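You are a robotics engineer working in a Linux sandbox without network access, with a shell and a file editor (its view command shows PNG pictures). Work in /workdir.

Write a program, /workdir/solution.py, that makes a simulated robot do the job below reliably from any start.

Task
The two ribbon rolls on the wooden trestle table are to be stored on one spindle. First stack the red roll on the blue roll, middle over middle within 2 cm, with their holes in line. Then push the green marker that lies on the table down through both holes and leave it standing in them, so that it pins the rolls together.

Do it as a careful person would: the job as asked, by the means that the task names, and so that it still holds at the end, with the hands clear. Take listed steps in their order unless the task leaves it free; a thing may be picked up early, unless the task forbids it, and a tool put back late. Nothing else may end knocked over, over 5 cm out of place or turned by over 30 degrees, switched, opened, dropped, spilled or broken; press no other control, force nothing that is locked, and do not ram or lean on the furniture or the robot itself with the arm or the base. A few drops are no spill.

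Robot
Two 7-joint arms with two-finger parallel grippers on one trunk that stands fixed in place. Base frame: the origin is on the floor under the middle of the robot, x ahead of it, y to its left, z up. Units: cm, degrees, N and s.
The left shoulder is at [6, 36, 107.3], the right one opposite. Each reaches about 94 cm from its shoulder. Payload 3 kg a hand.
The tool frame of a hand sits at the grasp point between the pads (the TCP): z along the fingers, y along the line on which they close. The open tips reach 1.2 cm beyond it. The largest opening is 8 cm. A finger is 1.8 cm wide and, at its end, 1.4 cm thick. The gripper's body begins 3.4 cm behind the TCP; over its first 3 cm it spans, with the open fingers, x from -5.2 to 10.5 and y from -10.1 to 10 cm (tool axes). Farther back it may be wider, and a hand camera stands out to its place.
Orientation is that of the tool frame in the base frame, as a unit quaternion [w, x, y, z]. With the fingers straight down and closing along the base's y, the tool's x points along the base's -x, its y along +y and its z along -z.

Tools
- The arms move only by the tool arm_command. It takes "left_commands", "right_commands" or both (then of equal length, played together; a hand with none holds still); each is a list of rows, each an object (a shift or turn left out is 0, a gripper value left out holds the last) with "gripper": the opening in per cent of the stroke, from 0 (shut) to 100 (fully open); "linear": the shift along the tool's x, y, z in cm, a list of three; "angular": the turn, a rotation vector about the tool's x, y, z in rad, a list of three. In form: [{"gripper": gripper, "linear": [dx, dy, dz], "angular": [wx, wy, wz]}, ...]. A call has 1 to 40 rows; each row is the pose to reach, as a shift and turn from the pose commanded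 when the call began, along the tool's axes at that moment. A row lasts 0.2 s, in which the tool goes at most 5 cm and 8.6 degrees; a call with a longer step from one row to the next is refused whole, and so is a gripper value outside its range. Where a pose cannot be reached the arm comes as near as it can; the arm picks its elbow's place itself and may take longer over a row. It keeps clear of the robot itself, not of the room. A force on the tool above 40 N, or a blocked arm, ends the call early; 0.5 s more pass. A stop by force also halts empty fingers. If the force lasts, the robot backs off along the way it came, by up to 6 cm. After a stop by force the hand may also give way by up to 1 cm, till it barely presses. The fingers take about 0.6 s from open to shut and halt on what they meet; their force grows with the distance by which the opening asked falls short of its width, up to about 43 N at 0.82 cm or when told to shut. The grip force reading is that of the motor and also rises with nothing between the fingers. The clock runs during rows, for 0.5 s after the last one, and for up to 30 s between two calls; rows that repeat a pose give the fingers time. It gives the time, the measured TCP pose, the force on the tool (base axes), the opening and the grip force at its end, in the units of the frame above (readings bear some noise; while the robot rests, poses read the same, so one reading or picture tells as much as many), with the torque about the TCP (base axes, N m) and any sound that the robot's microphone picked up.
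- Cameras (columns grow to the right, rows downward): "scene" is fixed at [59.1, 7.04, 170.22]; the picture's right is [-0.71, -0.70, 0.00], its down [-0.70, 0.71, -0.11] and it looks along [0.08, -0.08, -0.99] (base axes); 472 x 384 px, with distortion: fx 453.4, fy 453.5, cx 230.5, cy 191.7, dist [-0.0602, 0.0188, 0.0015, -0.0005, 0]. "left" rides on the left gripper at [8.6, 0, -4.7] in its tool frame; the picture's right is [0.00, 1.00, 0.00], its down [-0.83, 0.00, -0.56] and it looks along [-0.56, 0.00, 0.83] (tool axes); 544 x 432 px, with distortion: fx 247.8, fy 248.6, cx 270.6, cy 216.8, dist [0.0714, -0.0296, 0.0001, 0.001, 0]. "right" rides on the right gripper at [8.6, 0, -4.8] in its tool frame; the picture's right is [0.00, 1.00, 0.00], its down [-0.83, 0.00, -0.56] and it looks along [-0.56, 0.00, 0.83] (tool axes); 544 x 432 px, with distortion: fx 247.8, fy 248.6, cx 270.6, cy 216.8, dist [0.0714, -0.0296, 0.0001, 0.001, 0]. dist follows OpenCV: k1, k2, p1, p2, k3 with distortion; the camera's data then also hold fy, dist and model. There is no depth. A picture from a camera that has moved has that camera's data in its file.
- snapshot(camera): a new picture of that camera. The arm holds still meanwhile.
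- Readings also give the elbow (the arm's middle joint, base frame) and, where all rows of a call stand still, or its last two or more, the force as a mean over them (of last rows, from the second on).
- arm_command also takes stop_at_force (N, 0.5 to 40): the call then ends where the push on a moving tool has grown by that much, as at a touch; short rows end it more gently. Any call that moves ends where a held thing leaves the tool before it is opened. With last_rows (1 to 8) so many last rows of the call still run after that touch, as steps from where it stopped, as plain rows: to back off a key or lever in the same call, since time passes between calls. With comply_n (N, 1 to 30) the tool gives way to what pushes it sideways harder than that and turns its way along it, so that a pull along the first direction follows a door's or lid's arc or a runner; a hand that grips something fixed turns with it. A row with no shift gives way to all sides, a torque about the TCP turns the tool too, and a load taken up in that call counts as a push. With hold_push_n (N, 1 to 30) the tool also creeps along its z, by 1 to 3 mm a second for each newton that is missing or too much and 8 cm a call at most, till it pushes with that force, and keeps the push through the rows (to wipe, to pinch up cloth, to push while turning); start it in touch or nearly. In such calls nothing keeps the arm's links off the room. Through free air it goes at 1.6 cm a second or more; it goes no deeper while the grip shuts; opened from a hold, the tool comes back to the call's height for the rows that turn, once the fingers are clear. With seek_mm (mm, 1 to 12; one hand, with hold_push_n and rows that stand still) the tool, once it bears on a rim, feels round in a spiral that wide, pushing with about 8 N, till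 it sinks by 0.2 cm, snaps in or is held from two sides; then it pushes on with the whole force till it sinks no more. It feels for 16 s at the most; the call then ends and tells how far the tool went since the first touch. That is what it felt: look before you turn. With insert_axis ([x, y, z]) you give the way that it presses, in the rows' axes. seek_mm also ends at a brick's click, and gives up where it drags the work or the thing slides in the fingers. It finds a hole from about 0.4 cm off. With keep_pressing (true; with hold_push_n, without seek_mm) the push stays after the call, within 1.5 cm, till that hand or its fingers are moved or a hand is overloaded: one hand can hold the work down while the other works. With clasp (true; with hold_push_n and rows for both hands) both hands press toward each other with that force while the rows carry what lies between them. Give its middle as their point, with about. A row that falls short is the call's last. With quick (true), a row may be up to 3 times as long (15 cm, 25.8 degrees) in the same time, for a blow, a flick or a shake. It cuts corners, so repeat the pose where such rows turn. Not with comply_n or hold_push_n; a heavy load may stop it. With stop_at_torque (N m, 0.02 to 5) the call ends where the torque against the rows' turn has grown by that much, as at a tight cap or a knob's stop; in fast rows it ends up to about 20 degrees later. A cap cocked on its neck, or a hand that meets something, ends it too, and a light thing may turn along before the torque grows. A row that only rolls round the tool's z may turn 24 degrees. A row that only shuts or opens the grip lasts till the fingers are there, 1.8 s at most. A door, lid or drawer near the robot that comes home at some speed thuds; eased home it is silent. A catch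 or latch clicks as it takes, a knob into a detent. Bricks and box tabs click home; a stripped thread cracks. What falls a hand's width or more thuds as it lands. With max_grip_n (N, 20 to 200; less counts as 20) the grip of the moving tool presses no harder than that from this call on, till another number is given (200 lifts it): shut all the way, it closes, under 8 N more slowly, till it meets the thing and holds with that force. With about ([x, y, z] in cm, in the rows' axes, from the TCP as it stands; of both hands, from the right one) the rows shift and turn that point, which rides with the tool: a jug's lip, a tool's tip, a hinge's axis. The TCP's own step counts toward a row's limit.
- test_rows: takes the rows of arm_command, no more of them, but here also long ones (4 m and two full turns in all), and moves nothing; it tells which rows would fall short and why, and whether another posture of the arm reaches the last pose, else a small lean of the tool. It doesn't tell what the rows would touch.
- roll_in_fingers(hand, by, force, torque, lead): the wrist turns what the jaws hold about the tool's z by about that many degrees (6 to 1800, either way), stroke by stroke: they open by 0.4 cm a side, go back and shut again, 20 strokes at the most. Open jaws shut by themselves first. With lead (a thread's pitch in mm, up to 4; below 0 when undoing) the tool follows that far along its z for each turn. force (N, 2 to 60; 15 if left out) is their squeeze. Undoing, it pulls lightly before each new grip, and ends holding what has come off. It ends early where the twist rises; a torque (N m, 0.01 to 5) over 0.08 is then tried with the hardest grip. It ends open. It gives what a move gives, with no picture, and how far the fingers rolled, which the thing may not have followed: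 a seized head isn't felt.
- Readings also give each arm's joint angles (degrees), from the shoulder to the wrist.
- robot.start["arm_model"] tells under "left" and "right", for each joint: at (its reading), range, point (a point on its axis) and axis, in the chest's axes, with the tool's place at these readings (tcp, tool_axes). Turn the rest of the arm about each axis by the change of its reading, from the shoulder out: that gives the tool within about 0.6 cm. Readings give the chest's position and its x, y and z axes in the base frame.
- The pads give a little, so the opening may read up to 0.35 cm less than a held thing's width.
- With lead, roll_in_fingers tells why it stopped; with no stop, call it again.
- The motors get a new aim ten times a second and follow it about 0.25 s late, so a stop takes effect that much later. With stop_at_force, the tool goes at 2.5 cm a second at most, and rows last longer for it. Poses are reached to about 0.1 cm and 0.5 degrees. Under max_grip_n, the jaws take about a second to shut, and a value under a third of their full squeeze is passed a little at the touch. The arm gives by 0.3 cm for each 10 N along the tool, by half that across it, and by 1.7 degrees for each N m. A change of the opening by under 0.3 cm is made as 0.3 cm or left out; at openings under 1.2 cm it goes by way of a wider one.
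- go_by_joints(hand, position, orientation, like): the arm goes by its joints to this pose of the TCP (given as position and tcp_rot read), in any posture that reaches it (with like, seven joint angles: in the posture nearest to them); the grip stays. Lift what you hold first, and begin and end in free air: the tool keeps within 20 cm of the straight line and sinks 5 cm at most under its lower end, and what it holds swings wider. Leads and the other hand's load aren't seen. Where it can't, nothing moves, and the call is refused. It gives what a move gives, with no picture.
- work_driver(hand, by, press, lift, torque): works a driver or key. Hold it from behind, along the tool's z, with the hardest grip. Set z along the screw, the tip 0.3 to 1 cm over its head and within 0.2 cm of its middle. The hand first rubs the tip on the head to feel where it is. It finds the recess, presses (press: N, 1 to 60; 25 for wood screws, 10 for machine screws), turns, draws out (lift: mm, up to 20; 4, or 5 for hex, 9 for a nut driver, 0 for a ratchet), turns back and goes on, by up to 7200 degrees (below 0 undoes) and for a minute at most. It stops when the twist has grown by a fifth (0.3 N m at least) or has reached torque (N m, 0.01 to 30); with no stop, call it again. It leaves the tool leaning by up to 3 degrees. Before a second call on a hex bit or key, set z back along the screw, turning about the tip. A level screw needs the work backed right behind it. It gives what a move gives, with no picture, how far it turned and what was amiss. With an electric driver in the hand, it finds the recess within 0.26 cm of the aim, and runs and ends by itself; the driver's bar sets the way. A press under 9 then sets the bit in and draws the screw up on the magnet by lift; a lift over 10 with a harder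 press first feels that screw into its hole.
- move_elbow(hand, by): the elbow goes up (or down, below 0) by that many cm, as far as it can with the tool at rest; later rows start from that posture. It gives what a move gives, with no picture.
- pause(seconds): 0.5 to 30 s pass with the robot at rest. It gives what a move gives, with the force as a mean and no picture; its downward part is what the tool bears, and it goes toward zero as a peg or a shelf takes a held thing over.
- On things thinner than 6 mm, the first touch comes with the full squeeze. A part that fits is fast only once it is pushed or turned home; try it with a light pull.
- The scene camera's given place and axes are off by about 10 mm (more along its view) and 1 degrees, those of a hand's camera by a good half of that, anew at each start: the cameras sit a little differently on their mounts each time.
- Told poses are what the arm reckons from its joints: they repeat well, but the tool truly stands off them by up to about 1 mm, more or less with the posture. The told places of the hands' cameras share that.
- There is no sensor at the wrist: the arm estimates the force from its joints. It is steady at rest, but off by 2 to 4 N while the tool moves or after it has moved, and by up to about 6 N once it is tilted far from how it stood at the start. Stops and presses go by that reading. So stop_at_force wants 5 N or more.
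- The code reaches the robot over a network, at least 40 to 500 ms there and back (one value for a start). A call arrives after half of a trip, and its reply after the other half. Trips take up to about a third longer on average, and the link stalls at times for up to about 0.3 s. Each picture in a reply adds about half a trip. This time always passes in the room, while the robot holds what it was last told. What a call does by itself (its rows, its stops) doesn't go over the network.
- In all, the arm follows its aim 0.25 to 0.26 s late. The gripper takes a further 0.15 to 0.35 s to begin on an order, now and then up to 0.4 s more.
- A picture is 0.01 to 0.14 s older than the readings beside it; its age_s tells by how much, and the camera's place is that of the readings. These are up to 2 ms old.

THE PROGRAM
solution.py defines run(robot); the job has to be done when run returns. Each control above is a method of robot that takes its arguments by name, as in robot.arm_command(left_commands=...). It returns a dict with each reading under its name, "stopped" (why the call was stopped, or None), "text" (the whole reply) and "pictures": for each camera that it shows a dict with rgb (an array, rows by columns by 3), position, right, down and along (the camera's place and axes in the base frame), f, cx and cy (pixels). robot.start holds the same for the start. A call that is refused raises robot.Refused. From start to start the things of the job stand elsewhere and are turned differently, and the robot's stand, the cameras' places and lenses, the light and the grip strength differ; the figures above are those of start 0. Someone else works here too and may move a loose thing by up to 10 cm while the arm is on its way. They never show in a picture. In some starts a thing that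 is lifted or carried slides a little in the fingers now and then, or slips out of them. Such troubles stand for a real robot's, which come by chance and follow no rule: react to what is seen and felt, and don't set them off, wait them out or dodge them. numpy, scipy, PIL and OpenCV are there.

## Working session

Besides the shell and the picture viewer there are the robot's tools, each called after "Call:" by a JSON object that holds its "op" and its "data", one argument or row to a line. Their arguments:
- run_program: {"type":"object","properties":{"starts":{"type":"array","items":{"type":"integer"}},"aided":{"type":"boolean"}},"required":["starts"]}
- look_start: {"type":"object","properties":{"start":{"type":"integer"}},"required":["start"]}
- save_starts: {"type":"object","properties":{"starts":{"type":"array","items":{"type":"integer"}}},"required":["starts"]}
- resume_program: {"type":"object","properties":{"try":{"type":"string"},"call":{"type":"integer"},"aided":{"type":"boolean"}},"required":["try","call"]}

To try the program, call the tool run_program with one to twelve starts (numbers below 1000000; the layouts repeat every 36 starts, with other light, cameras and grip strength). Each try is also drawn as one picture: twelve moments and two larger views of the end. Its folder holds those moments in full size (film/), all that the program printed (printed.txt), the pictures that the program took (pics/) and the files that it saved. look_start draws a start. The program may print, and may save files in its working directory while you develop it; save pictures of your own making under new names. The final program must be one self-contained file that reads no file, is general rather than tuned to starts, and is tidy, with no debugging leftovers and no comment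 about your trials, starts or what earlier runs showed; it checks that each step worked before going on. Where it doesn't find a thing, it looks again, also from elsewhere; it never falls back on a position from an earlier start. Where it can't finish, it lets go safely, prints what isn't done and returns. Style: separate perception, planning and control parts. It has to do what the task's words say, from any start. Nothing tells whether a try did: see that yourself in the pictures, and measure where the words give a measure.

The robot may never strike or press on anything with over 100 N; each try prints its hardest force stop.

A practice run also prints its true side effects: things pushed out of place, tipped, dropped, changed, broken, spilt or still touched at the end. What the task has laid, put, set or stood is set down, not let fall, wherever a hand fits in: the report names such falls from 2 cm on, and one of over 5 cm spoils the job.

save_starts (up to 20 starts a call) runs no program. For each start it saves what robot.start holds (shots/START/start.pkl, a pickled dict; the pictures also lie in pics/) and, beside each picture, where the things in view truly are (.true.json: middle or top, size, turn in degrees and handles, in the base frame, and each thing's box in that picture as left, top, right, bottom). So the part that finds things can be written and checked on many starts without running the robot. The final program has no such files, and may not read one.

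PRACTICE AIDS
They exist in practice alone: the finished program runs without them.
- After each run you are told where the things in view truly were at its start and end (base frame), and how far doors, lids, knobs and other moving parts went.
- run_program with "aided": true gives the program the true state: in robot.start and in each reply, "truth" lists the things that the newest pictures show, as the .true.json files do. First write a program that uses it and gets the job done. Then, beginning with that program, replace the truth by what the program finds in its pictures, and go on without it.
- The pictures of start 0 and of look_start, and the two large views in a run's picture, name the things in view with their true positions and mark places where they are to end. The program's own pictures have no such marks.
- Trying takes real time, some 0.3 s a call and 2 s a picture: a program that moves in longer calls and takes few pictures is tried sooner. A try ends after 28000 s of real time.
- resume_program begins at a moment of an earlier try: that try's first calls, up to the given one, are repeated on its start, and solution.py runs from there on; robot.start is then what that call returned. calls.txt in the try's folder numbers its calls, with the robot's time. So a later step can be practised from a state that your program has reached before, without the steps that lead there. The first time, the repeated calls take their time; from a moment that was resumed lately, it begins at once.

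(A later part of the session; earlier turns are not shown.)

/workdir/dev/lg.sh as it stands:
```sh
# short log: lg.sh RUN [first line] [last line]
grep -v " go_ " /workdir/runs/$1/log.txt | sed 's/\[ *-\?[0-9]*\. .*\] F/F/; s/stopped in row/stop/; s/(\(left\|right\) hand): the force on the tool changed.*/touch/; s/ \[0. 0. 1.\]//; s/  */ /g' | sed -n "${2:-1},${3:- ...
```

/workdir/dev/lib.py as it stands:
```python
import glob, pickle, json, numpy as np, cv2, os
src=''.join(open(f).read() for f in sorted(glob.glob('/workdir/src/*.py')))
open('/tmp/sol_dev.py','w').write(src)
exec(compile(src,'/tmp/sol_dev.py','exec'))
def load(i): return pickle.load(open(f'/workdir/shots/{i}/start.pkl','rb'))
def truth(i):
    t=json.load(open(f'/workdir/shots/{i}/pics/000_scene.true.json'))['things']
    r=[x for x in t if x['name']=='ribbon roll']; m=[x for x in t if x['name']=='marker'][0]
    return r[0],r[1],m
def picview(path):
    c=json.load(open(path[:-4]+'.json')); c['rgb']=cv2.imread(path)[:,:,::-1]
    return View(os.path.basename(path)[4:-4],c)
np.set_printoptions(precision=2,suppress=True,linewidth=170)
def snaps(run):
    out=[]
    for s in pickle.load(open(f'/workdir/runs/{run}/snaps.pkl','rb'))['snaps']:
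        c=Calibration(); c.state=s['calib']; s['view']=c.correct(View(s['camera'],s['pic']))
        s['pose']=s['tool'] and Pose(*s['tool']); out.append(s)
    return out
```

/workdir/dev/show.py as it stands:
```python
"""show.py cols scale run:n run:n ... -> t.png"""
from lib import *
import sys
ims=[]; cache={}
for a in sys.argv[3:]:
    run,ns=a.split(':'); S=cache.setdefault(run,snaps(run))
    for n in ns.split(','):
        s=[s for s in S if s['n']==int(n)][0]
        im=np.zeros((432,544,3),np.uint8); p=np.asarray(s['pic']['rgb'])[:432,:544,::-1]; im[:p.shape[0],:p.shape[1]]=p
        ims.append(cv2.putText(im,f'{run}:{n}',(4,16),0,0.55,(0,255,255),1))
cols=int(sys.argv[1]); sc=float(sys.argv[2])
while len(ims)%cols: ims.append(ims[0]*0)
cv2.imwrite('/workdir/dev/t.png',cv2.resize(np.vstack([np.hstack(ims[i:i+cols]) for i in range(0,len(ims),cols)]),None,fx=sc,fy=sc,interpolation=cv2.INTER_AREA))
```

Call:
{"op": "run_program", "data": {
  "starts": [4,6,7,10,11,12,13,14,15,16,17,18],
  "aided": true
}}

```text
start 4: the program ran to its end; ended at 176 s after 107 calls; force stops 0; side effects: none; picture: runs/008_start4/film.png
truly, at the start (base frame, cm): ribbon roll middle [64.0, 22.7, 77.2], turned 118.0 degrees; ribbon roll middle [60.8, 6.7, 77.2], turned 110.0 degrees; marker middle [77.1, 0.8, 76.7], turned 172.0 degrees; tissue middle [73.5, 45.3, 82.8], its own corners [[67.3, 52.4, 82.8], [69.9, 36.6, 82.8], [79.7, 38.1, 82.8], [77.2, 53.9, 82.8]], 100% lying open; tissue box middle [73.5, 45.3, 79.4], turned -85.0 degrees
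truly, at the end (base frame, cm): ribbon roll middle [60.8, 6.7, 79.6], turned 103.0 degrees; ribbon roll middle [60.8, 6.7, 77.2], turned 110.0 degrees; marker middle [60.9, 6.7, 82.9], turned 30.0 degrees; tissue middle [73.5, 45.3, 82.8], its own corners [[67.3, 52.4, 82.8], [69.9, 36.6, 82.8], [79.7, 38.1, 82.8], [77.2, 53.9, 82.8]], 100% lying open; tissue box middle [73.5, 45.3, 79.4], turned -85.0 degrees
truly, parts that move: trestle table drawer slides from 0 (shut) to 336 (open) mm: 0 at the start, 0 to 0 on the way, 0 at the end; cassette radio tuning dial turns from 0 (shut) to 270 (open) degrees: 40 at the start, 40 to 40 on the way, 40 at the end
Done: the red roll lies on the blue one, and the marker stands in both holes.

start 6: the program ran to its end; ended at 225 s after 145 calls; force stops 0; side effects: none; picture: runs/008_start6/film.png
truly, at the start (base frame, cm): ribbon roll middle [87.9, 0.7, 77.2], turned -146.0 degrees; ribbon roll middle [78.3, -19.0, 77.2], turned 130.0 degrees; marker middle [65.2, -14.8, 76.7], turned 23.0 degrees
truly, at the end (base frame, cm): ribbon roll middle [78.4, -18.9, 79.6], turned -174.0 degrees; ribbon roll middle [78.3, -19.0, 77.2], turned 130.0 degrees; marker middle [78.4, -18.8, 82.9], turned -179.0 degrees
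truly, parts that move: cassette radio rewind key slides from 0 (shut) to 4 (open) mm: -0 at the start, -0 to -0 on the way, -0 at the end; cassette radio play key slides from 0 (shut) to 4 (open) mm: -0 at the start, -0 to -0 on the way, -0 at the end; cassette radio mode switch slides from 0 (shut) to 36 (open) mm: 0 at the start, 0 to 0 on the way, 0 at the end; cassette radio forward key slides from 0 (shut) to 4 (open) mm: -0 at the start, -0 to -0 on the way, -0 at the end; cassette radio stop key slides from 0 (shut) to 4 (open) mm: -0 at the start, -0 to -0 on the way, -0 at the end; cassette radio eject key slides from 0 (shut) to 4 (open) mm: -0 at the start, -0 to -0 on the way, -0 at the end; cassette radio tuning dial turns from 0 (shut) to 270 (open) degrees: 40 at the start, 40 to 40 on the way, 40 at the end; cassette radio cassette door turns from 0 (shut) to 48 (open) degrees: 0 at the start, 0 to 0 on the way, 0 at the end
Setback: the marker is not where it was.
Done: the red roll lies on the blue one, and the marker stands in both holes.

start 7: the program ran to its end; ended at 244 s after 124 calls; force stops 0; side effects: none; picture: runs/008_start7/film.png
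truly, at the start (base frame, cm): ribbon roll middle [91.2, 8.9, 77.2], turned -12.0 degrees; ribbon roll middle [69.0, -10.3, 77.2], turned -63.0 degrees; marker middle [80.1, -11.7, 76.7], turned -3.0 degrees; tissue middle [83.8, 34.6, 82.8], its own corners [[78.6, 42.5, 82.8], [79.1, 26.5, 82.8], [89.1, 26.8, 82.8], [88.6, 42.8, 82.8]], 100% lying open; tissue box middle [83.8, 34.6, 79.4], turned -92.0 degrees; duct tape roll middle [97.2, 30.1, 88.8], turned -2.0 degrees
truly, at the end (base frame, cm): ribbon roll middle [69.1, -10.4, 79.6], turned -79.0 degrees; ribbon roll middle [69.0, -10.3, 77.2], turned -63.0 degrees; marker middle [69.1, -10.4, 82.9], turned 147.0 degrees
truly, parts that move: cassette radio rewind key slides from 0 (shut) to 4 (open) mm: -0 at the start, -0 to -0 on the way, -0 at the end; cassette radio play key slides from 0 (shut) to 4 (open) mm: -0 at the start, -0 to -0 on the way, -0 at the end; trestle table drawer slides from 0 (shut) to 336 (open) mm: 0 at the start, 0 to 0 on the way, 0 at the end; cassette radio cassette door turns from 0 (shut) to 48 (open) degrees: 0 at the start, 0 to 0 on the way, 0 at the end; cassette radio tuning dial turns from 0 (shut) to 270 (open) degrees: 40 at the start, 40 to 40 on the way, 40 at the end; cassette radio forward key slides from 0 (shut) to 4 (open) mm: -0 at the start, -0 to -0 on the way, -0 at the end; cassette radio volume dial turns from 0 (shut) to 240 (open) degrees: 0 at the start, 0 to 0 on the way, 0 at the end; cassette radio mode switch slides from 0 (shut) to 36 (open) mm: 0 at the start, 0 to 0 on the way, 0 at the end
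Setback: the marker slipped out of the fingers.
Done: the red roll lies on the blue one, and the marker stands in both holes.

start 10: the program ran to its end; ended at 301 s after 183 calls; force stops 0; side effects: none; picture: runs/008_start10/film.png
truly, at the start (base frame, cm): ribbon roll middle [63.5, 23.8, 77.2], turned -81.0 degrees; ribbon roll middle [90.7, 16.4, 77.2], turned 93.0 degrees; marker middle [64.1, -4.6, 76.7], turned -37.0 degrees; tissue middle [78.0, 45.8, 82.8], its own corners [[71.9, 53.0, 82.8], [74.2, 37.1, 82.8], [84.1, 38.6, 82.8], [81.8, 54.4, 82.8]], 100% lying open; tissue box middle [78.0, 45.8, 79.4], turned -86.0 degrees; duct tape roll middle [91.8, 42.8, 88.8], turned 4.0 degrees; webcam middle [90.6, 52.4, 88.6], turned -56.0 degrees; trestle table drawer middle [76.3, 9.8, 65.8], slid to 0.0 (shut 0.0, open 33.6); cable box middle [91.5, 47.3, 81.6], turned -86.0 degrees; letter middle [107.2, -22.7, 83.7], turned -76.0 degrees; wooden box middle [91.5, 47.3, 81.7], turned -86.0 degrees
truly, at the end (base frame, cm): ribbon roll middle [91.0, 16.4, 79.6], turned -94.0 degrees; ribbon roll middle [90.7, 16.4, 77.2], turned 93.0 degrees; marker middle [91.0, 16.4, 82.9], turned -72.0 degrees
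truly, parts that move: trestle table drawer slides from 0 (shut) to 336 (open) mm: 0 at the start, 0 to 0 on the way, 0 at the end; cassette radio rewind key slides from 0 (shut) to 4 (open) mm: -0 at the start, -0 to -0 on the way, -0 at the end; cassette radio cassette door turns from 0 (shut) to 48 (open) degrees: 0 at the start, 0 to 0 on the way, 0 at the end; cassette radio play key slides from 0 (shut) to 4 (open) mm: -0 at the start, -0 to -0 on the way, -0 at the end; cassette radio forward key slides from 0 (shut) to 4 (open) mm: -0 at the start, -0 to -0 on the way, -0 at the end; cassette radio mode switch slides from 0 (shut) to 36 (open) mm: 0 at the start, 0 to 0 on the way, 0 at the end; cassette radio stop key slides from 0 (shut) to 4 (open) mm: -0 at the start, -0 to -0 on the way, -0 at the end; cassette radio eject key slides from 0 (shut) to 4 (open) mm: -0 at the start, -0 to -0 on the way, -0 at the end
Setback: the marker didn't go down through both holes.
Setback: the marker didn't go down through both holes.
Setback: the marker didn't go down through both holes.
Setback: the marker didn't go down through both holes.
Setback: the marker didn't go down through both holes.
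Setback: the marker didn't go down through both holes.
Setback: the marker didn't go down through both holes.
Setback: the marker didn't go down through both holes.
Setback: the marker didn't go down through both holes.
Setback: the marker didn't go down through both holes.
Setback: the marker didn't go down through both holes.
Setback: the marker didn't go down through both holes.
Setback: the marker didn't go down through both holes.
Setback: the marker didn't go down through both holes.
Done: the red roll lies on the blue one, and the marker stands in both holes.

start 11: the program ran to its end; ended at 110 s after 72 calls; force stops 0; side effects: none; picture: runs/008_start11/film.png
truly, at the start (base frame, cm): ribbon roll middle [62.2, 23.4, 77.2], turned -44.0 degrees; ribbon roll middle [70.0, 4.4, 77.2], turned -141.0 degrees; marker middle [85.7, -0.3, 76.7], turned 41.0 degrees; tissue middle [74.3, 44.7, 82.8], its own corners [[68.0, 51.7, 82.8], [70.8, 36.0, 82.8], [80.7, 37.7, 82.8], [77.9, 53.5, 82.8]], 100% lying open; tissue box middle [74.3, 44.7, 79.4], turned -84.0 degrees; duct tape roll middle [88.2, 42.2, 88.8], turned 6.0 degrees; webcam middle [86.7, 51.8, 88.6], turned -54.0 degrees; trestle table drawer middle [73.7, 8.7, 65.8], slid to 0.0 (shut 0.0, open 33.6); cable box middle [87.7, 46.6, 81.6], turned -84.0 degrees; wooden box middle [87.7, 46.6, 81.7], turned -84.0 degrees
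truly, at the end (base frame, cm): ribbon roll middle [69.9, 4.3, 79.6], turned -60.0 degrees; ribbon roll middle [70.0, 4.4, 77.2], turned -141.0 degrees; marker middle [69.8, 4.4, 82.9], turned 165.0 degrees; tissue middle [74.3, 44.7, 82.8], its own corners [[68.0, 51.7, 82.8], [70.8, 36.0, 82.8], [80.7, 37.7, 82.8], [77.9, 53.5, 82.8]], 100% lying open; tissue box middle [74.3, 44.7, 79.4], turned -84.0 degrees
truly, parts that move: trestle table drawer slides from 0 (shut) to 336 (open) mm: 0 at the start, 0 to 0 on the way, 0 at the end; cassette radio cassette door turns from 0 (shut) to 48 (open) degrees: 0 at the start, 0 to 0 on the way, 0 at the end; cassette radio volume dial turns from 0 (shut) to 240 (open) degrees: 0 at the start, 0 to 0 on the way, 0 at the end; cassette radio tuning dial turns from 0 (shut) to 270 (open) degrees: 40 at the start, 40 to 40 on the way, 40 at the end; cassette radio play key slides from 0 (shut) to 4 (open) mm: -0 at the start, -0 to -0 on the way, -0 at the end; cassette radio rewind key slides from 0 (shut) to 4 (open) mm: -0 at the start, -0 to -0 on the way, -0 at the end; cassette radio forward key slides from 0 (shut) to 4 (open) mm: -0 at the start, -0 to -0 on the way, -0 at the end; cassette radio stop key slides from 0 (shut) to 4 (open) mm: -0 at the start, -0 to -0 on the way, -0 at the end
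Done: the red roll lies on the blue one, and the marker stands in both holes.

start 12: the program did not end by itself; ended at 38 s after 24 calls; force stops 0; side effects: none; picture: runs/008_start12/film.png
truly, at the start (base frame, cm): ribbon roll middle [72.6, 29.1, 77.2], turned -96.0 degrees; ribbon roll middle [85.7, -7.7, 77.2], turned -6.0 degrees; marker middle [63.4, -2.2, 76.7], turned 47.0 degrees; tissue middle [73.4, 46.1, 82.8], its own corners [[67.1, 53.1, 82.8], [69.8, 37.4, 82.8], [79.7, 39.1, 82.8], [76.9, 54.8, 82.8]], 100% lying open; tissue box middle [73.4, 46.1, 79.4], turned -84.0 degrees; duct tape roll middle [87.2, 43.5, 88.8], turned 6.0 degrees; trestle table drawer middle [72.7, 10.1, 65.8], slid to 0.0 (shut 0.0, open 33.6); webcam middle [85.7, 53.1, 88.6], turned -54.0 degrees; cable box middle [86.8, 48.0, 81.6], turned -84.0 degrees; wooden box middle [86.8, 48.0, 81.7], turned -84.0 degrees
truly, at the end (base frame, cm): ribbon roll middle [72.6, 29.1, 77.2], turned -96.0 degrees; ribbon roll middle [85.7, -7.7, 77.2], turned -6.0 degrees; marker middle [63.4, -2.2, 76.7], turned 47.0 degrees
truly, parts that move: trestle table drawer slides from 0 (shut) to 336 (open) mm: 0 at the start, 0 to 0 on the way, 0 at the end; cassette radio rewind key slides from 0 (shut) to 4 (open) mm: -0 at the start, -0 to -0 on the way, -0 at the end; cassette radio play key slides from 0 (shut) to 4 (open) mm: -0 at the start, -0 to -0 on the way, -0 at the end

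start 13: the program ran to its end; ended at 134 s after 77 calls; force stops 0; side effects: none; picture: runs/008_start13/film.png
truly, at the start (base frame, cm): ribbon roll middle [69.1, 20.5, 77.2], turned -128.0 degrees; ribbon roll middle [73.5, -13.1, 77.2], turned 121.0 degrees; marker middle [63.1, -5.8, 76.7], turned 149.0 degrees
truly, at the end (base frame, cm): ribbon roll middle [73.5, -13.2, 79.6], turned -153.0 degrees; ribbon roll middle [73.5, -13.1, 77.2], turned 121.0 degrees; marker middle [73.5, -13.1, 82.9], turned 175.0 degrees
truly, parts that move: trestle table drawer slides from 0 (shut) to 336 (open) mm: 0 at the start, 0 to 0 on the way, 0 at the end; cassette radio cassette door turns from 0 (shut) to 48 (open) degrees: 0 at the start, 0 to 0 on the way, 0 at the end; cassette radio volume dial turns from 0 (shut) to 240 (open) degrees: 0 at the start, 0 to 0 on the way, 0 at the end; cassette radio tuning dial turns from 0 (shut) to 270 (open) degrees: 40 at the start, 40 to 40 on the way, 40 at the end; cassette radio eject key slides from 0 (shut) to 4 (open) mm: -0 at the start, -0 to -0 on the way, -0 at the end; cassette radio stop key slides from 0 (shut) to 4 (open) mm: -0 at the start, -0 to -0 on the way, -0 at the end; cassette radio forward key slides from 0 (shut) to 4 (open) mm: -0 at the start, -0 to -0 on the way, -0 at the end; cassette radio play key slides from 0 (shut) to 4 (open) mm: -0 at the start, -0 to -0 on the way, -0 at the end
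Done: the red roll lies on the blue one, and the marker stands in both holes.

start 14: the program ran to its end; ended at 137 s after 86 calls; force stops 0; side effects: none; picture: runs/008_start14/film.png
truly, at the start (base frame, cm): ribbon roll middle [59.6, 13.1, 77.2], turned 153.0 degrees; ribbon roll middle [80.6, 10.1, 77.2], turned -107.0 degrees; marker middle [77.9, -10.8, 76.7], turned 61.0 degrees; tissue middle [75.7, 43.3, 82.8], its own corners [[70.1, 50.9, 82.8], [71.3, 34.9, 82.8], [81.3, 35.7, 82.8], [80.1, 51.6, 82.8]], 100% lying open; tissue box middle [75.7, 43.3, 79.4], turned -90.0 degrees; duct tape roll middle [89.2, 39.3, 88.8], turned 0.0 degrees; webcam middle [88.7, 49.0, 88.6], turned -60.0 degrees; cable box middle [89.2, 43.8, 81.6], turned -90.0 degrees; wooden box middle [89.2, 43.8, 81.7], turned -90.0 degrees; ballpoint pen middle [98.9, 28.1, 83.4], turned 4.0 degrees; trestle table drawer middle [71.4, 7.5, 65.8], slid to 0.0 (shut 0.0, open 33.6); ballpoint pen middle [100.5, 30.9, 83.4], turned 0.0 degrees; book middle [101.9, 43.9, 90.0], turned -90.0 degrees; marker middle [101.4, 29.1, 83.3], turned 3.0 degrees
truly, at the end (base frame, cm): ribbon roll middle [80.6, 10.1, 79.6], turned 149.0 degrees; ribbon roll middle [80.6, 10.1, 77.2], turned -107.0 degrees; marker middle [80.5, 10.2, 82.9], turned -145.0 degrees
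truly, parts that move: trestle table drawer slides from 0 (shut) to 336 (open) mm: 0 at the start, 0 to 0 on the way, 0 at the end; cassette radio rewind key slides from 0 (shut) to 4 (open) mm: -0 at the start, -0 to -0 on the way, -0 at the end; cassette radio cassette door turns from 0 (shut) to 48 (open) degrees: 0 at the start, 0 to 0 on the way, 0 at the end; cassette radio volume dial turns from 0 (shut) to 240 (open) degrees: 0 at the start, 0 to 0 on the way, 0 at the end; cassette radio tuning dial turns from 0 (shut) to 270 (open) degrees: 40 at the start, 40 to 40 on the way, 40 at the end; cassette radio play key slides from 0 (shut) to 4 (open) mm: -0 at the start, -0 to -0 on the way, -0 at the end; cassette radio forward key slides from 0 (shut) to 4 (open) mm: -0 at the start, -0 to -0 on the way, -0 at the end; cassette radio mode switch slides from 0 (shut) to 36 (open) mm: 0 at the start, 0 to 0 on the way, 0 at the end
Setback: the marker has shifted in the fingers.
Done: the red roll lies on the blue one, and the marker stands in both holes.

start 15: the program ran to its end; ended at 179 s after 104 calls; force stops 0; side effects: none; picture: runs/008_start15/film.png
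truly, at the start (base frame, cm): ribbon roll middle [59.2, 25.1, 77.2], turned 42.0 degrees; ribbon roll middle [72.3, 13.5, 77.2], turned -35.0 degrees; marker middle [60.2, -3.0, 76.7], turned 13.0 degrees; tissue middle [76.5, 46.7, 82.8], its own corners [[70.7, 54.1, 82.8], [72.5, 38.2, 82.8], [82.4, 39.3, 82.8], [80.6, 55.2, 82.8]], 100% lying open; tissue box middle [76.5, 46.7, 79.4], turned -87.0 degrees
truly, at the end (base frame, cm): ribbon roll middle [72.2, 13.5, 79.6], turned 45.0 degrees; ribbon roll middle [72.3, 13.5, 77.2], turned -35.0 degrees; marker middle [72.2, 13.5, 82.9], turned 1.0 degrees; tissue middle [76.5, 46.7, 82.8], its own corners [[70.7, 54.1, 82.8], [72.5, 38.2, 82.8], [82.4, 39.3, 82.8], [80.6, 55.2, 82.8]], 100% lying open
truly, parts that move: trestle table drawer slides from 0 (shut) to 336 (open) mm: 0 at the start, 0 to 0 on the way, 0 at the end; cassette radio cassette door turns from 0 (shut) to 48 (open) degrees: 0 at the start, 0 to 0 on the way, 0 at the end; cassette radio rewind key slides from 0 (shut) to 4 (open) mm: -0 at the start, -0 to -0 on the way, -0 at the end; cassette radio volume dial turns from 0 (shut) to 240 (open) degrees: 0 at the start, 0 to 0 on the way, 0 at the end; cassette radio tuning dial turns from 0 (shut) to 270 (open) degrees: 40 at the start, 40 to 40 on the way, 40 at the end; cassette radio play key slides from 0 (shut) to 4 (open) mm: -0 at the start, -0 to -0 on the way, -0 at the end; cassette radio forward key slides from 0 (shut) to 4 (open) mm: -0 at the start, -0 to -0 on the way, -0 at the end; cassette radio stop key slides from 0 (shut) to 4 (open) mm: -0 at the start, -0 to -0 on the way, -0 at the end
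Setback: there is no clear way to the next pose.
Setback: there is no clear way to the next pose.
Done: the red roll lies on the blue one, and the marker stands in both holes.

start 16: the program ran to its end; ended at 124 s after 78 calls; force stops 0; side effects: none; picture: runs/008_start16/film.png
truly, at the start (base frame, cm): ribbon roll middle [81.8, 16.3, 77.2], turned 177.0 degrees; ribbon roll middle [62.5, 5.4, 77.2], turned 48.0 degrees; marker middle [82.0, 5.0, 76.7], turned 39.0 degrees; tissue middle [74.1, 46.7, 82.8], its own corners [[68.1, 54.0, 82.8], [70.2, 38.1, 82.8], [80.1, 39.4, 82.8], [78.0, 55.2, 82.8]], 100% lying open; tissue box middle [74.1, 46.7, 79.4], turned -87.0 degrees; duct tape roll middle [87.8, 43.5, 88.8], turned 3.0 degrees; trestle table drawer middle [71.8, 10.7, 65.8], slid to 0.0 (shut 0.0, open 33.6)
truly, at the end (base frame, cm): ribbon roll middle [62.5, 5.4, 79.6], turned -170.0 degrees; ribbon roll middle [62.5, 5.4, 77.2], turned 48.0 degrees; marker middle [62.4, 5.4, 82.9], turned 140.0 degrees; tissue middle [74.1, 46.7, 82.8], its own corners [[68.1, 54.0, 82.8], [70.2, 38.1, 82.8], [80.1, 39.4, 82.8], [78.0, 55.2, 82.8]], 100% lying open
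truly, parts that move: trestle table drawer slides from 0 (shut) to 336 (open) mm: 0 at the start, 0 to 0 on the way, 0 at the end; cassette radio rewind key slides from 0 (shut) to 4 (open) mm: -0 at the start, -0 to -0 on the way, -0 at the end; cassette radio tuning dial turns from 0 (shut) to 270 (open) degrees: 40 at the start, 40 to 40 on the way, 40 at the end; cassette radio cassette door turns from 0 (shut) to 48 (open) degrees: 0 at the start, 0 to 0 on the way, 0 at the end; cassette radio volume dial turns from 0 (shut) to 240 (open) degrees: 0 at the start, 0 to 0 on the way, 0 at the end; cassette radio forward key slides from 0 (shut) to 4 (open) mm: -0 at the start, -0 to -0 on the way, -0 at the end; cassette radio stop key slides from 0 (shut) to 4 (open) mm: -0 at the start, -0 to -0 on the way, -0 at the end; cassette radio eject key slides from 0 (shut) to 4 (open) mm: -0 at the start, -0 to -0 on the way, -0 at the end
Done: the red roll lies on the blue one, and the marker stands in both holes.

start 17: the program ran to its end; ended at 241 s after 167 calls; force stops 0; side effects: none; picture: runs/008_start17/film.png
truly, at the start (base frame, cm): ribbon roll middle [84.9, 9.0, 77.2], turned -123.0 degrees; ribbon roll middle [79.5, -8.3, 77.2], turned -31.0 degrees; marker middle [72.1, -18.9, 76.7], turned 110.0 degrees; tissue middle [75.4, 39.3, 82.8], its own corners [[69.6, 46.8, 82.8], [71.2, 30.9, 82.8], [81.1, 31.8, 82.8], [79.6, 47.7, 82.8]], 100% lying open; tissue box middle [75.4, 39.3, 79.4], turned -88.0 degrees; duct tape roll middle [89.0, 35.6, 88.8], turned 2.0 degrees; cable box middle [88.8, 40.1, 81.6], turned -88.0 degrees; wooden box middle [88.8, 40.1, 81.7], turned -88.0 degrees; ballpoint pen middle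 [98.9, 24.7, 83.4], turned 5.0 degrees
truly, at the end (base frame, cm): ribbon roll middle [79.6, -8.3, 79.6], turned -138.0 degrees; ribbon roll middle [79.5, -8.3, 77.2], turned -31.0 degrees; marker middle [79.6, -8.3, 82.9], turned -110.0 degrees; tissue box middle [75.4, 39.3, 79.4], turned -88.0 degrees
truly, parts that move: cassette radio mode switch slides from 0 (shut) to 36 (open) mm: 0 at the start, 0 to 0 on the way, 0 at the end; cassette radio rewind key slides from 0 (shut) to 4 (open) mm: -0 at the start, -0 to -0 on the way, -0 at the end; cassette radio play key slides from 0 (shut) to 4 (open) mm: -0 at the start, -0 to -0 on the way, -0 at the end; cassette radio forward key slides from 0 (shut) to 4 (open) mm: -0 at the start, -0 to -0 on the way, -0 at the end; cassette radio stop key slides from 0 (shut) to 4 (open) mm: -0 at the start, -0 to -0 on the way, -0 at the end; cassette radio eject key slides from 0 (shut) to 4 (open) mm: -0 at the start, -0 to -0 on the way, -0 at the end; cassette radio tuning dial turns from 0 (shut) to 270 (open) degrees: 40 at the start, 40 to 40 on the way, 40 at the end; cassette radio cassette door turns from 0 (shut) to 48 (open) degrees: 0 at the start, 0 to 0 on the way, 0 at the end
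Setback: the marker is not where it was.
Setback: the marker slipped out of the fingers.
Setback: the marker slipped out of the fingers.
Setback: the marker slipped out of the fingers.
Done: the red roll lies on the blue one, and the marker stands in both holes.

start 18: the program ran to its end; ended at 136 s after 79 calls; force stops 0; side effects: none; picture: runs/008_start18/film.png
truly, at the start (base frame, cm): ribbon roll middle [86.6, 32.4, 77.2], turned -42.0 degrees; ribbon roll middle [65.8, 10.3, 77.2], turned -154.0 degrees; marker middle [71.9, -5.3, 76.7], turned -113.0 degrees; tissue middle [74.5, 49.1, 82.8], its own corners [[68.2, 56.1, 82.8], [70.9, 40.3, 82.8], [80.8, 42.0, 82.8], [78.1, 57.8, 82.8]], 100% lying open; tissue box middle [74.5, 49.1, 79.4], turned -84.0 degrees; duct tape roll middle [88.3, 46.4, 88.8], turned 6.0 degrees; webcam middle [86.9, 56.0, 88.6], turned -54.0 degrees; cable box middle [87.9, 50.9, 81.6], turned -84.0 degrees
truly, at the end (base frame, cm): ribbon roll middle [65.9, 10.3, 79.6], turned -54.0 degrees; ribbon roll middle [65.9, 10.3, 77.2], turned -154.0 degrees; marker middle [65.9, 10.2, 82.9], turned -35.0 degrees; tissue middle [74.5, 49.1, 82.8], its own corners [[68.2, 56.1, 82.8], [70.9, 40.3, 82.8], [80.8, 42.0, 82.8], [78.1, 57.8, 82.8]], 100% lying open
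truly, parts that move: cassette radio rewind key slides from 0 (shut) to 4 (open) mm: -0 at the start, -0 to -0 on the way, -0 at the end; cassette radio play key slides from 0 (shut) to 4 (open) mm: -0 at the start, -0 to -0 on the way, -0 at the end; trestle table drawer slides from 0 (shut) to 336 (open) mm: 0 at the start, 0 to 0 on the way, 0 at the end; cassette radio cassette door turns from 0 (shut) to 48 (open) degrees: 0 at the start, 0 to 0 on the way, 0 at the end; cassette radio tuning dial turns from 0 (shut) to 270 (open) degrees: 40 at the start, 40 to 40 on the way, 40 at the end; cassette radio volume dial turns from 0 (shut) to 240 (open) degrees: 0 at the start, 0 to 0 on the way, 0 at the end; cassette radio eject key slides from 0 (shut) to 4 (open) mm: -0 at the start, -0 to -0 on the way, -0 at the end; cassette radio stop key slides from 0 (shut) to 4 (open) mm: -0 at the start, -0 to -0 on the way, -0 at the end
Done: the red roll lies on the blue one, and the marker stands in both holes.
```

```bash
cd /workdir; ls runs/008_start12; cat runs/008_start12/printed.txt; tail -5 runs/008_start12/calls.txt; sh dev/lg.sh 008_start12 | tail -15
```

```text
calls.txt
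film
film.png
log.txt
pics
printed.txt
solution.py
20 32.0 s snapshot
21 34.3 s arm_command
22 34.7 s snapshot
23 37.0 s arm_command
24 37.4 s snapshot
19 arm l 31.6 [66.97, 1.31, 112.06] F [0.6, 1.4, 0.8] w 1.46 
20 snap left [([72.6, 29.1, 77.2], -96.0, 0), ([85.7, -7.7, 77.2], -6.0, 0), ([63.4, -2.2, 76.7], 47.0, 0)]
 sight left red -> Roll([72.57 29.24 78.36]) 
 sight left blue -> Roll([85.75 -7.7 78.36]) 
 sight left marker -> Marker([63.19 -1.83 76.67] [-0.72 0.7 -0. ]) 
21 arm l 34.3 [59.34, -0.37, 111.95] F [0.6, 0.0, -0.3] w 1.46 
22 snap left [([72.6, 29.1, 77.2], -96.0, 0), ([85.7, -7.7, 77.2], -6.0, 0), ([63.4, -2.2, 76.7], 47.0, 0)]
 sight left red -> Roll([72.58 29.24 78.36]) 
 sight left blue -> Roll([85.75 -7.69 78.36]) 
 sight left marker -> Marker([63.39 -2.04 76.67] [ 0.73 -0.68 -0. ]) 
23 arm l 37.0 [60.59, -8.1, 111.98] F [0.5, -0.8, -0.2] w 1.46 
24 snap left [([72.6, 29.1, 77.2], -96.0, 0), ([85.7, -7.7, 77.2], -6.0, 0), ([63.4, -2.2, 76.7], 47.0, 0)]
 sight left red -> Roll([72.58 29.24 78.36]) 
 sight left blue -> Roll([85.74 -7.68 78.36]) 
 sight left marker -> None 
```

```bash
cd /workdir; sh dev/lg.sh 008_start10 | awk '/plan_grasp red/{f=1} f' | grep -v "search ->" | head -120
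```

```text
 plan_grasp red left -> Option(left [63.39 23.87 77.96] z[ 0.5 0. -0.87] q[ 37. 22. -22. 137. 10. -7. -172.] c0.5) 
30 snap left [([63.5, 23.8, 77.2], -81.0, 0), ([90.7, 16.4, 77.2], 93.0, 0), ([64.1, -4.6, 76.7], -37.0, 0)]
 sight left red -> Roll([63.56 23.86 78.36]) 
 sight left blue -> Roll([90.7 16.46 78.36]) 
 sight left marker -> None 
 calibrate Option(left [63.39 23.87 77.96] z[ 0.5 0. -0.87] q[ 37. 22. -22. 137. 10. -7. -172.] c0.5) -> None 
34 snap left [([63.5, 23.8, 77.2], -81.0, 0), ([90.7, 16.4, 77.2], 93.0, 0), ([64.1, -4.6, 76.7], -37.0, 0)]
 sight left red -> Roll([63.53 23.85 78.36]) 
35 arm l 67.2 [63.35, 23.84, 81.16] F [0.6, -0.4, 0.8] w 7.96 
36 snap left [([63.5, 23.8, 77.2], -81.0, 0), ([90.7, 16.4, 77.2], 93.0, 0), ([64.1, -4.6, 76.7], -37.0, 0)]
 sight left red -> Roll([63.52 23.84 78.37]) 
37 arm l 71.5 [63.38, 23.81, 78.0] F [-0.5, -2.1, 1.7] w 7.96 
 lower -> None 
38 arm l 73.5 [63.36, 23.76, 77.95] F [-0.9, -1.1, 0.1] w 6.69 
39 arm l 74.5 [63.36, 23.76, 77.95] F [-1.0, -1.1, 0.1] w 6.69 
40 snap left [([63.5, 23.7, 77.2], -81.0, 0), ([90.7, 16.4, 77.2], 93.0, 0), ([64.1, -4.6, 76.7], -37.0, 0)]
 find_held_roll Roll([63.52 23.76 78.37] [-0. -0. 1.]) -> Roll([63.45 23.74 78.42] [-0. 0. 1.]) 
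41 arm l 76.8 [63.31, 23.85, 82.21] F [-0.4, 0.0, -0.4] w 6.69 
 fetch red -> None 
46 snap left [([84.1, 18.2, 81.3], -94.0, 1), ([90.7, 16.4, 77.2], 93.0, 0), ([64.1, -4.6, 76.7], -37.0, 0)]
 sight left blue -> Roll([90.69 16.46 78.38]) 
 find_held_roll Roll([83.93 18.24 82.55] [-0. -0. 1.]) -> Roll([84.04 18.22 82.51] [ 0. -0.01 1. ]) 
47 arm l 85.4 [90.42, 16.55, 81.54] F [0.5, -0.6, -0.3] w 6.65 
48 snap left [([90.7, 16.4, 80.8], -94.0, 0), ([90.7, 16.4, 77.2], 93.0, 0), ([64.1, -4.6, 76.7], -37.0, 0)]
 find_held_roll Roll([90.61 16.49 81.97] [-0. 0. 1.]) -> Roll([90.62 16.47 82.08] [-0.01 0. 1. ]) 
49 arm l 89.2 [90.56, 16.58, 80.34] F [0.3, -0.3, 0.4] w 6.65 stop 12 touch
 lower -> 0.10 
50 arm l 91.1 [90.49, 16.48, 80.32] F [0.2, -0.2, -0.1] w 8.0 
51 arm l 93.0 [90.47, 16.58, 87.26] F [0.3, -0.3, -0.1] w 8.0 
55 snap left [([90.7, 16.4, 79.6], -94.0, 0), ([90.7, 16.4, 77.2], 93.0, 0), ([64.1, -4.6, 76.7], -37.0, 0)]
 sight left red -> Roll([90.76 16.38 80.78]) 
 find_lower_roll Roll([90.76 16.38 80.78]) -> Roll([90.72 16.38 78.38] [0. 0. 1.]) 
 stack Option(left [90.62 16.49 80.29] z[ 0.48 -0.12 -0.87] q[ 12. 54. 1. 85. 1. 11. -183.] c0.0) -> None 
 plan_grasp marker left -> Option(left [65.13 -3.34 77.57] z[-0.33 -0.43 -0.84] q[21. 46. 8. 80. 30. 64. 63.] c0.2) 
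61 arm l 112.4 [65.11, -3.34, 87.56] F [-0.8, 0.7, 0.0] w 4.6 
62 snap left [([90.7, 16.4, 79.6], -94.0, 0), ([90.7, 16.4, 77.2], 93.0, 0), ([64.1, -4.6, 76.7], -37.0, 0)]
 find_standing_marker Roll([90.76 16.38 80.78]) -> None 
 sight left marker -> Marker([64.21 -4.56 76.69] [-0.61 -0.79 -0. ]) 
63 arm l 114.9 [65.24, -3.31, 80.85] F [-1.2, -1.0, 0.8] w 4.6 
64 snap left [([90.7, 16.4, 79.6], -94.0, 0), ([90.7, 16.4, 77.2], 93.0, 0), ([64.1, -4.6, 76.7], -37.0, 0)]
 find_standing_marker Roll([90.76 16.38 80.78]) -> None 
 sight left marker -> Marker([64.23 -4.5 76.69] [-0.61 -0.79 -0. ]) 
65 arm l 119.9 [65.19, -3.2, 77.5] F [-0.7, 0.7, 0.0] w 4.6 stop 18 touch
 lower -> -0.09 
66 arm l 121.2 [65.21, -3.22, 77.59] F [-0.4, -0.5, 0.0] w 4.6 
67 arm l 123.2 [65.16, -3.17, 77.62] F [-0.9, -0.9, 2.4] w 1.54 
68 arm l 124.2 [65.16, -3.17, 77.62] F [-0.9, -0.9, 2.7] w 1.54 
69 snap left [([90.7, 16.4, 79.6], -94.0, 0), ([90.7, 16.4, 77.2], 93.0, 0), ([64.1, -4.5, 76.7], -37.0, 0)]
 find_marker_end Marker([64.18 -4.46 76.69] [-0.61 -0.8 0. ]) 1 -> [ 59.95 -10.07 76.69] 0.00 
70 arm l 126.5 [65.16, -3.18, 81.79] F [-1.9, 0.4, -1.4] w 1.52 
 fetch marker -> None 
75 snap left [([90.7, 16.4, 79.6], -94.0, 0), ([90.7, 16.4, 77.2], 93.0, 0), ([86.7, 14.0, 91.3], -67.0, 93)]
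 sight left red -> Roll([90.73 16.42 80.78]) 
 find_lower_roll Roll([90.73 16.42 80.78]) -> None 
 find_marker_end Marker([86.44 13.88 91.22] [ 0. -0. -1.]) 1 -> [86.42 13.9 84.6 ] 1.11 
 plan_side_look left -> None 
76 arm l 135.4 [89.93, 15.92, 90.24] F [0.4, 0.6, 0.2] w 1.5 
77 snap left [([90.7, 16.4, 79.6], -94.0, 0), ([90.7, 16.4, 77.2], 93.0, 0), ([91.0, 16.5, 88.6], -67.0, 93)]
 find_marker_end Marker([90.73 16.4 88.77] [-0. 0. -1.]) 1 -> [90.72 16.41 82.23] 0.00 
 plan_side_look left -> None 
78 arm l 138.2 [89.93, 15.88, 89.28] F [0.1, 0.1, 0.2] w 1.5 stop 6 touch
79 arm l 139.7 [89.92, 15.85, 89.28] F [-0.4, -0.2, 1.2] w 1.5 stop 3 touch
 lower -> 5.30 
 !! pin the marker didn't go down through both holes
80 arm l 140.9 [89.91, 15.89, 90.94] F [0.1, -0.4, 0.9] w 1.5 
82 snap left [([90.7, 16.4, 79.6], -94.0, 0), ([90.7, 16.4, 77.2], 93.0, 0), ([86.6, 14.1, 90.6], -67.0, 93)]
 sight left red -> Roll([90.72 16.41 80.76]) 
 find_lower_roll Roll([90.72 16.41 80.76]) -> None 
 find_marker_end Marker([86.39 13.98 91.2 ] [-0. 0.01 -1. ]) 1 -> [86.39 14.01 83.93] 1.33 
 plan_side_look left -> None 
83 arm l 144.9 [89.88, 15.89, 90.31] F [-0.5, 0.9, 0.8] w 1.5 
84 snap left [([90.7, 16.4, 79.6], -94.0, 0), ([90.7, 16.4, 77.2], 93.0, 0), ([91.0, 16.5, 88.7], -67.0, 93)]
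 find_marker_end Marker([90.7 16.36 88.83] [ 0.01 -0. -1. ]) 1 -> [90.69 16.42 82.16] 0.00 
 plan_side_look left -> None 
85 arm l 147.5 [89.93, 15.91, 89.29] F [-1.2, -0.6, 0.5] w 1.5 stop 6 touch
86 arm l 149.1 [89.92, 15.87, 89.28] F [-0.5, -0.8, 1.2] w 1.5 stop 3 touch
 lower -> 5.16 
 !! pin the marker didn't go down through both holes
87 arm l 150.3 [89.9, 15.88, 90.88] F [-1.7, 0.0, 2.5] w 1.5 
89 snap left [([90.8, 16.4, 79.6], -94.0, 0), ([90.7, 16.4, 77.2], 93.0, 0), ([86.7, 14.0, 90.8], -68.0, 93)]
 sight left red -> Roll([90.74 16.41 80.76]) 
 find_lower_roll Roll([90.74 16.41 80.76]) -> None 
 find_marker_end Marker([86.39 13.96 91.15] [ 0. 0. -1.]) 1 -> [86.43 13.91 84.06] 0.22 
 plan_side_look left -> None 
90 arm l 154.2 [89.92, 15.87, 90.3] F [-1.3, -0.9, 0.2] w 1.5 
91 snap left [([90.8, 16.4, 79.6], -94.0, 0), ([90.7, 16.4, 77.2], 93.0, 0), ([91.0, 16.5, 88.7], -68.0, 93)]
 find_marker_end Marker([90.73 16.32 88.86] [-0. -0.01 -1. ]) 1 -> [90.72 16.29 82.01] 0.33 
 plan_side_look left -> None 
92 arm l 156.8 [89.91, 15.87, 89.29] F [-0.7, -1.1, 1.6] w 1.5 stop 5 touch
93 arm l 158.3 [89.89, 15.86, 89.28] F [0.1, -0.5, 2.6] w 1.5 stop 3 touch
 lower -> 5.03 
 !! pin the marker didn't go down through both holes
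94 arm l 159.6 [89.91, 15.85, 90.93] F [-0.8, -1.0, 0.4] w 1.5 
96 snap left [([90.8, 16.4, 79.6], -94.0, 0), ([90.7, 16.4, 77.2], 93.0, 0), ([86.7, 14.0, 90.9], -68.0, 93)]
 sight left red -> Roll([90.74 16.41 80.76]) 
 find_lower_roll Roll([90.74 16.41 80.76]) -> None 
 find_marker_end Marker([86.36 13.89 91.18] [-0. 0. -1.]) 1 -> [86.36 13.89 84.22] 0.33 
 plan_side_look left -> None 
97 arm l 163.7 [89.89, 15.95, 90.35] F [0.3, 0.5, 1.3] w 1.5 
98 snap left [([90.8, 16.4, 79.6], -94.0, 0), ([90.7, 16.4, 77.2], 93.0, 0), ([91.0, 16.6, 88.7], -68.0, 93)]
 find_marker_end Marker([90.7 16.41 88.9 ] [ 0. 0. -1.]) 1 -> [90.69 16.44 82.08] 0.00 
 plan_side_look left -> None 
99 arm l 166.3 [89.93, 15.87, 89.28] F [0.1, -1.5, 2.0] w 1.5 stop 6 touch
100 arm l 167.9 [89.95, 15.87, 89.27] F [-1.4, -2.0, 1.0] w 1.5 stop 3 touch
 lower -> 5.03 
 !! pin the marker didn't go down through both holes
101 arm l 169.2 [90.01, 15.96, 90.95] F [-0.2, 0.4, 1.2] w 1.5 
103 snap left [([90.8, 16.4, 79.6], -94.0, 0), ([90.7, 16.4, 77.2], 93.0, 0), ([86.7, 14.0, 90.9], -68.0, 93)]
 sight left red -> Roll([90.76 16.41 80.76]) 
 find_lower_roll Roll([90.76 16.41 80.76]) -> None 
 find_marker_end Marker([86.43 13.86 91.19] [-0. -0. -1.]) 1 -> [86.4 13.89 84.21] 0.44 
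 plan_side_look left -> None 
104 arm l 173.4 [89.89, 15.96, 90.26] F [-0.3, -0.5, 1.2] w 1.5 
105 snap left [([90.8, 16.4, 79.6], -94.0, 0), ([90.7, 16.4, 77.2], 93.0, 0), ([91.0, 16.5, 88.7], -68.0, 93)]
 find_marker_end Marker([90.69 16.43 88.8 ] [-0. 0. -1.]) 1 -> [90.67 16.45 82.21] 0.00 
 plan_side_look left -> None 
106 arm l 176.0 [89.93, 15.98, 89.27] F [-0.6, 0.0, 0.9] w 1.5 stop 6 touch
107 arm l 177.5 [89.91, 15.93, 89.26] F [-0.6, -0.2, 2.0] w 1.5 stop 3 touch
 lower -> 5.25 
 !! pin the marker didn't go down through both holes
```

```bash
cd /workdir/dev; cat t_stereo.py t_end.py; dmesg 2>/dev/null | tail -5; cat /sys/fs/cgroup/memory.max /sys/fs/cgroup/memory.events 2>/dev/null; python3 show.py 3 1 008_start10:69,75,77 007_start2:73 007_start5:70
```

```text
from lib import *
import sys
run=sys.argv[1]; S=snaps(run)[:9]; c=Calibration(); c.state=S[-1]['calib']
V=[c.correct(s['view']) for s in S]; ims=[]
for k in map(int,sys.argv[2:]):
    p,a=measure_depth(V[k],(V[k-1],V[k+1]),76)
    im=V[k].rgb[:,:,::-1].astype(np.uint8).copy(); d=im//3; px=V[k].project(p).round().astype(int); ok=V[k].shows(px,0)
    d[px[ok,1],px[ok,0]]=cv2.applyColorMap(np.clip((p[ok,2]-72)*8,0,255).astype(np.uint8)[:,None],cv2.COLORMAP_TURBO)[:,0]
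    ims.append(np.vstack([im,d]))
cv2.imwrite('t.png',np.hstack(ims))
from lib import *
import sys,time
_s=MarkerMatch.search
def search(self,*a,**k):
    r=_s(self,*a,**k); print('   values',r[1],'score',round(r[2],2),end=' '); return r
MarkerMatch.search=search
for s in snaps('005_start1'):
    if s['load'] and s['load'][0]=='marker':
        m=Marker(np.array([0.33,0,1.28]),np.array([0.839,0,0.545])).carried_by(s['pose'])
        t=time.time(); print(s['n'],end=''); find_marker_end(s['view'],s['pose'],m,1); print(round(time.time()-t,2))
```

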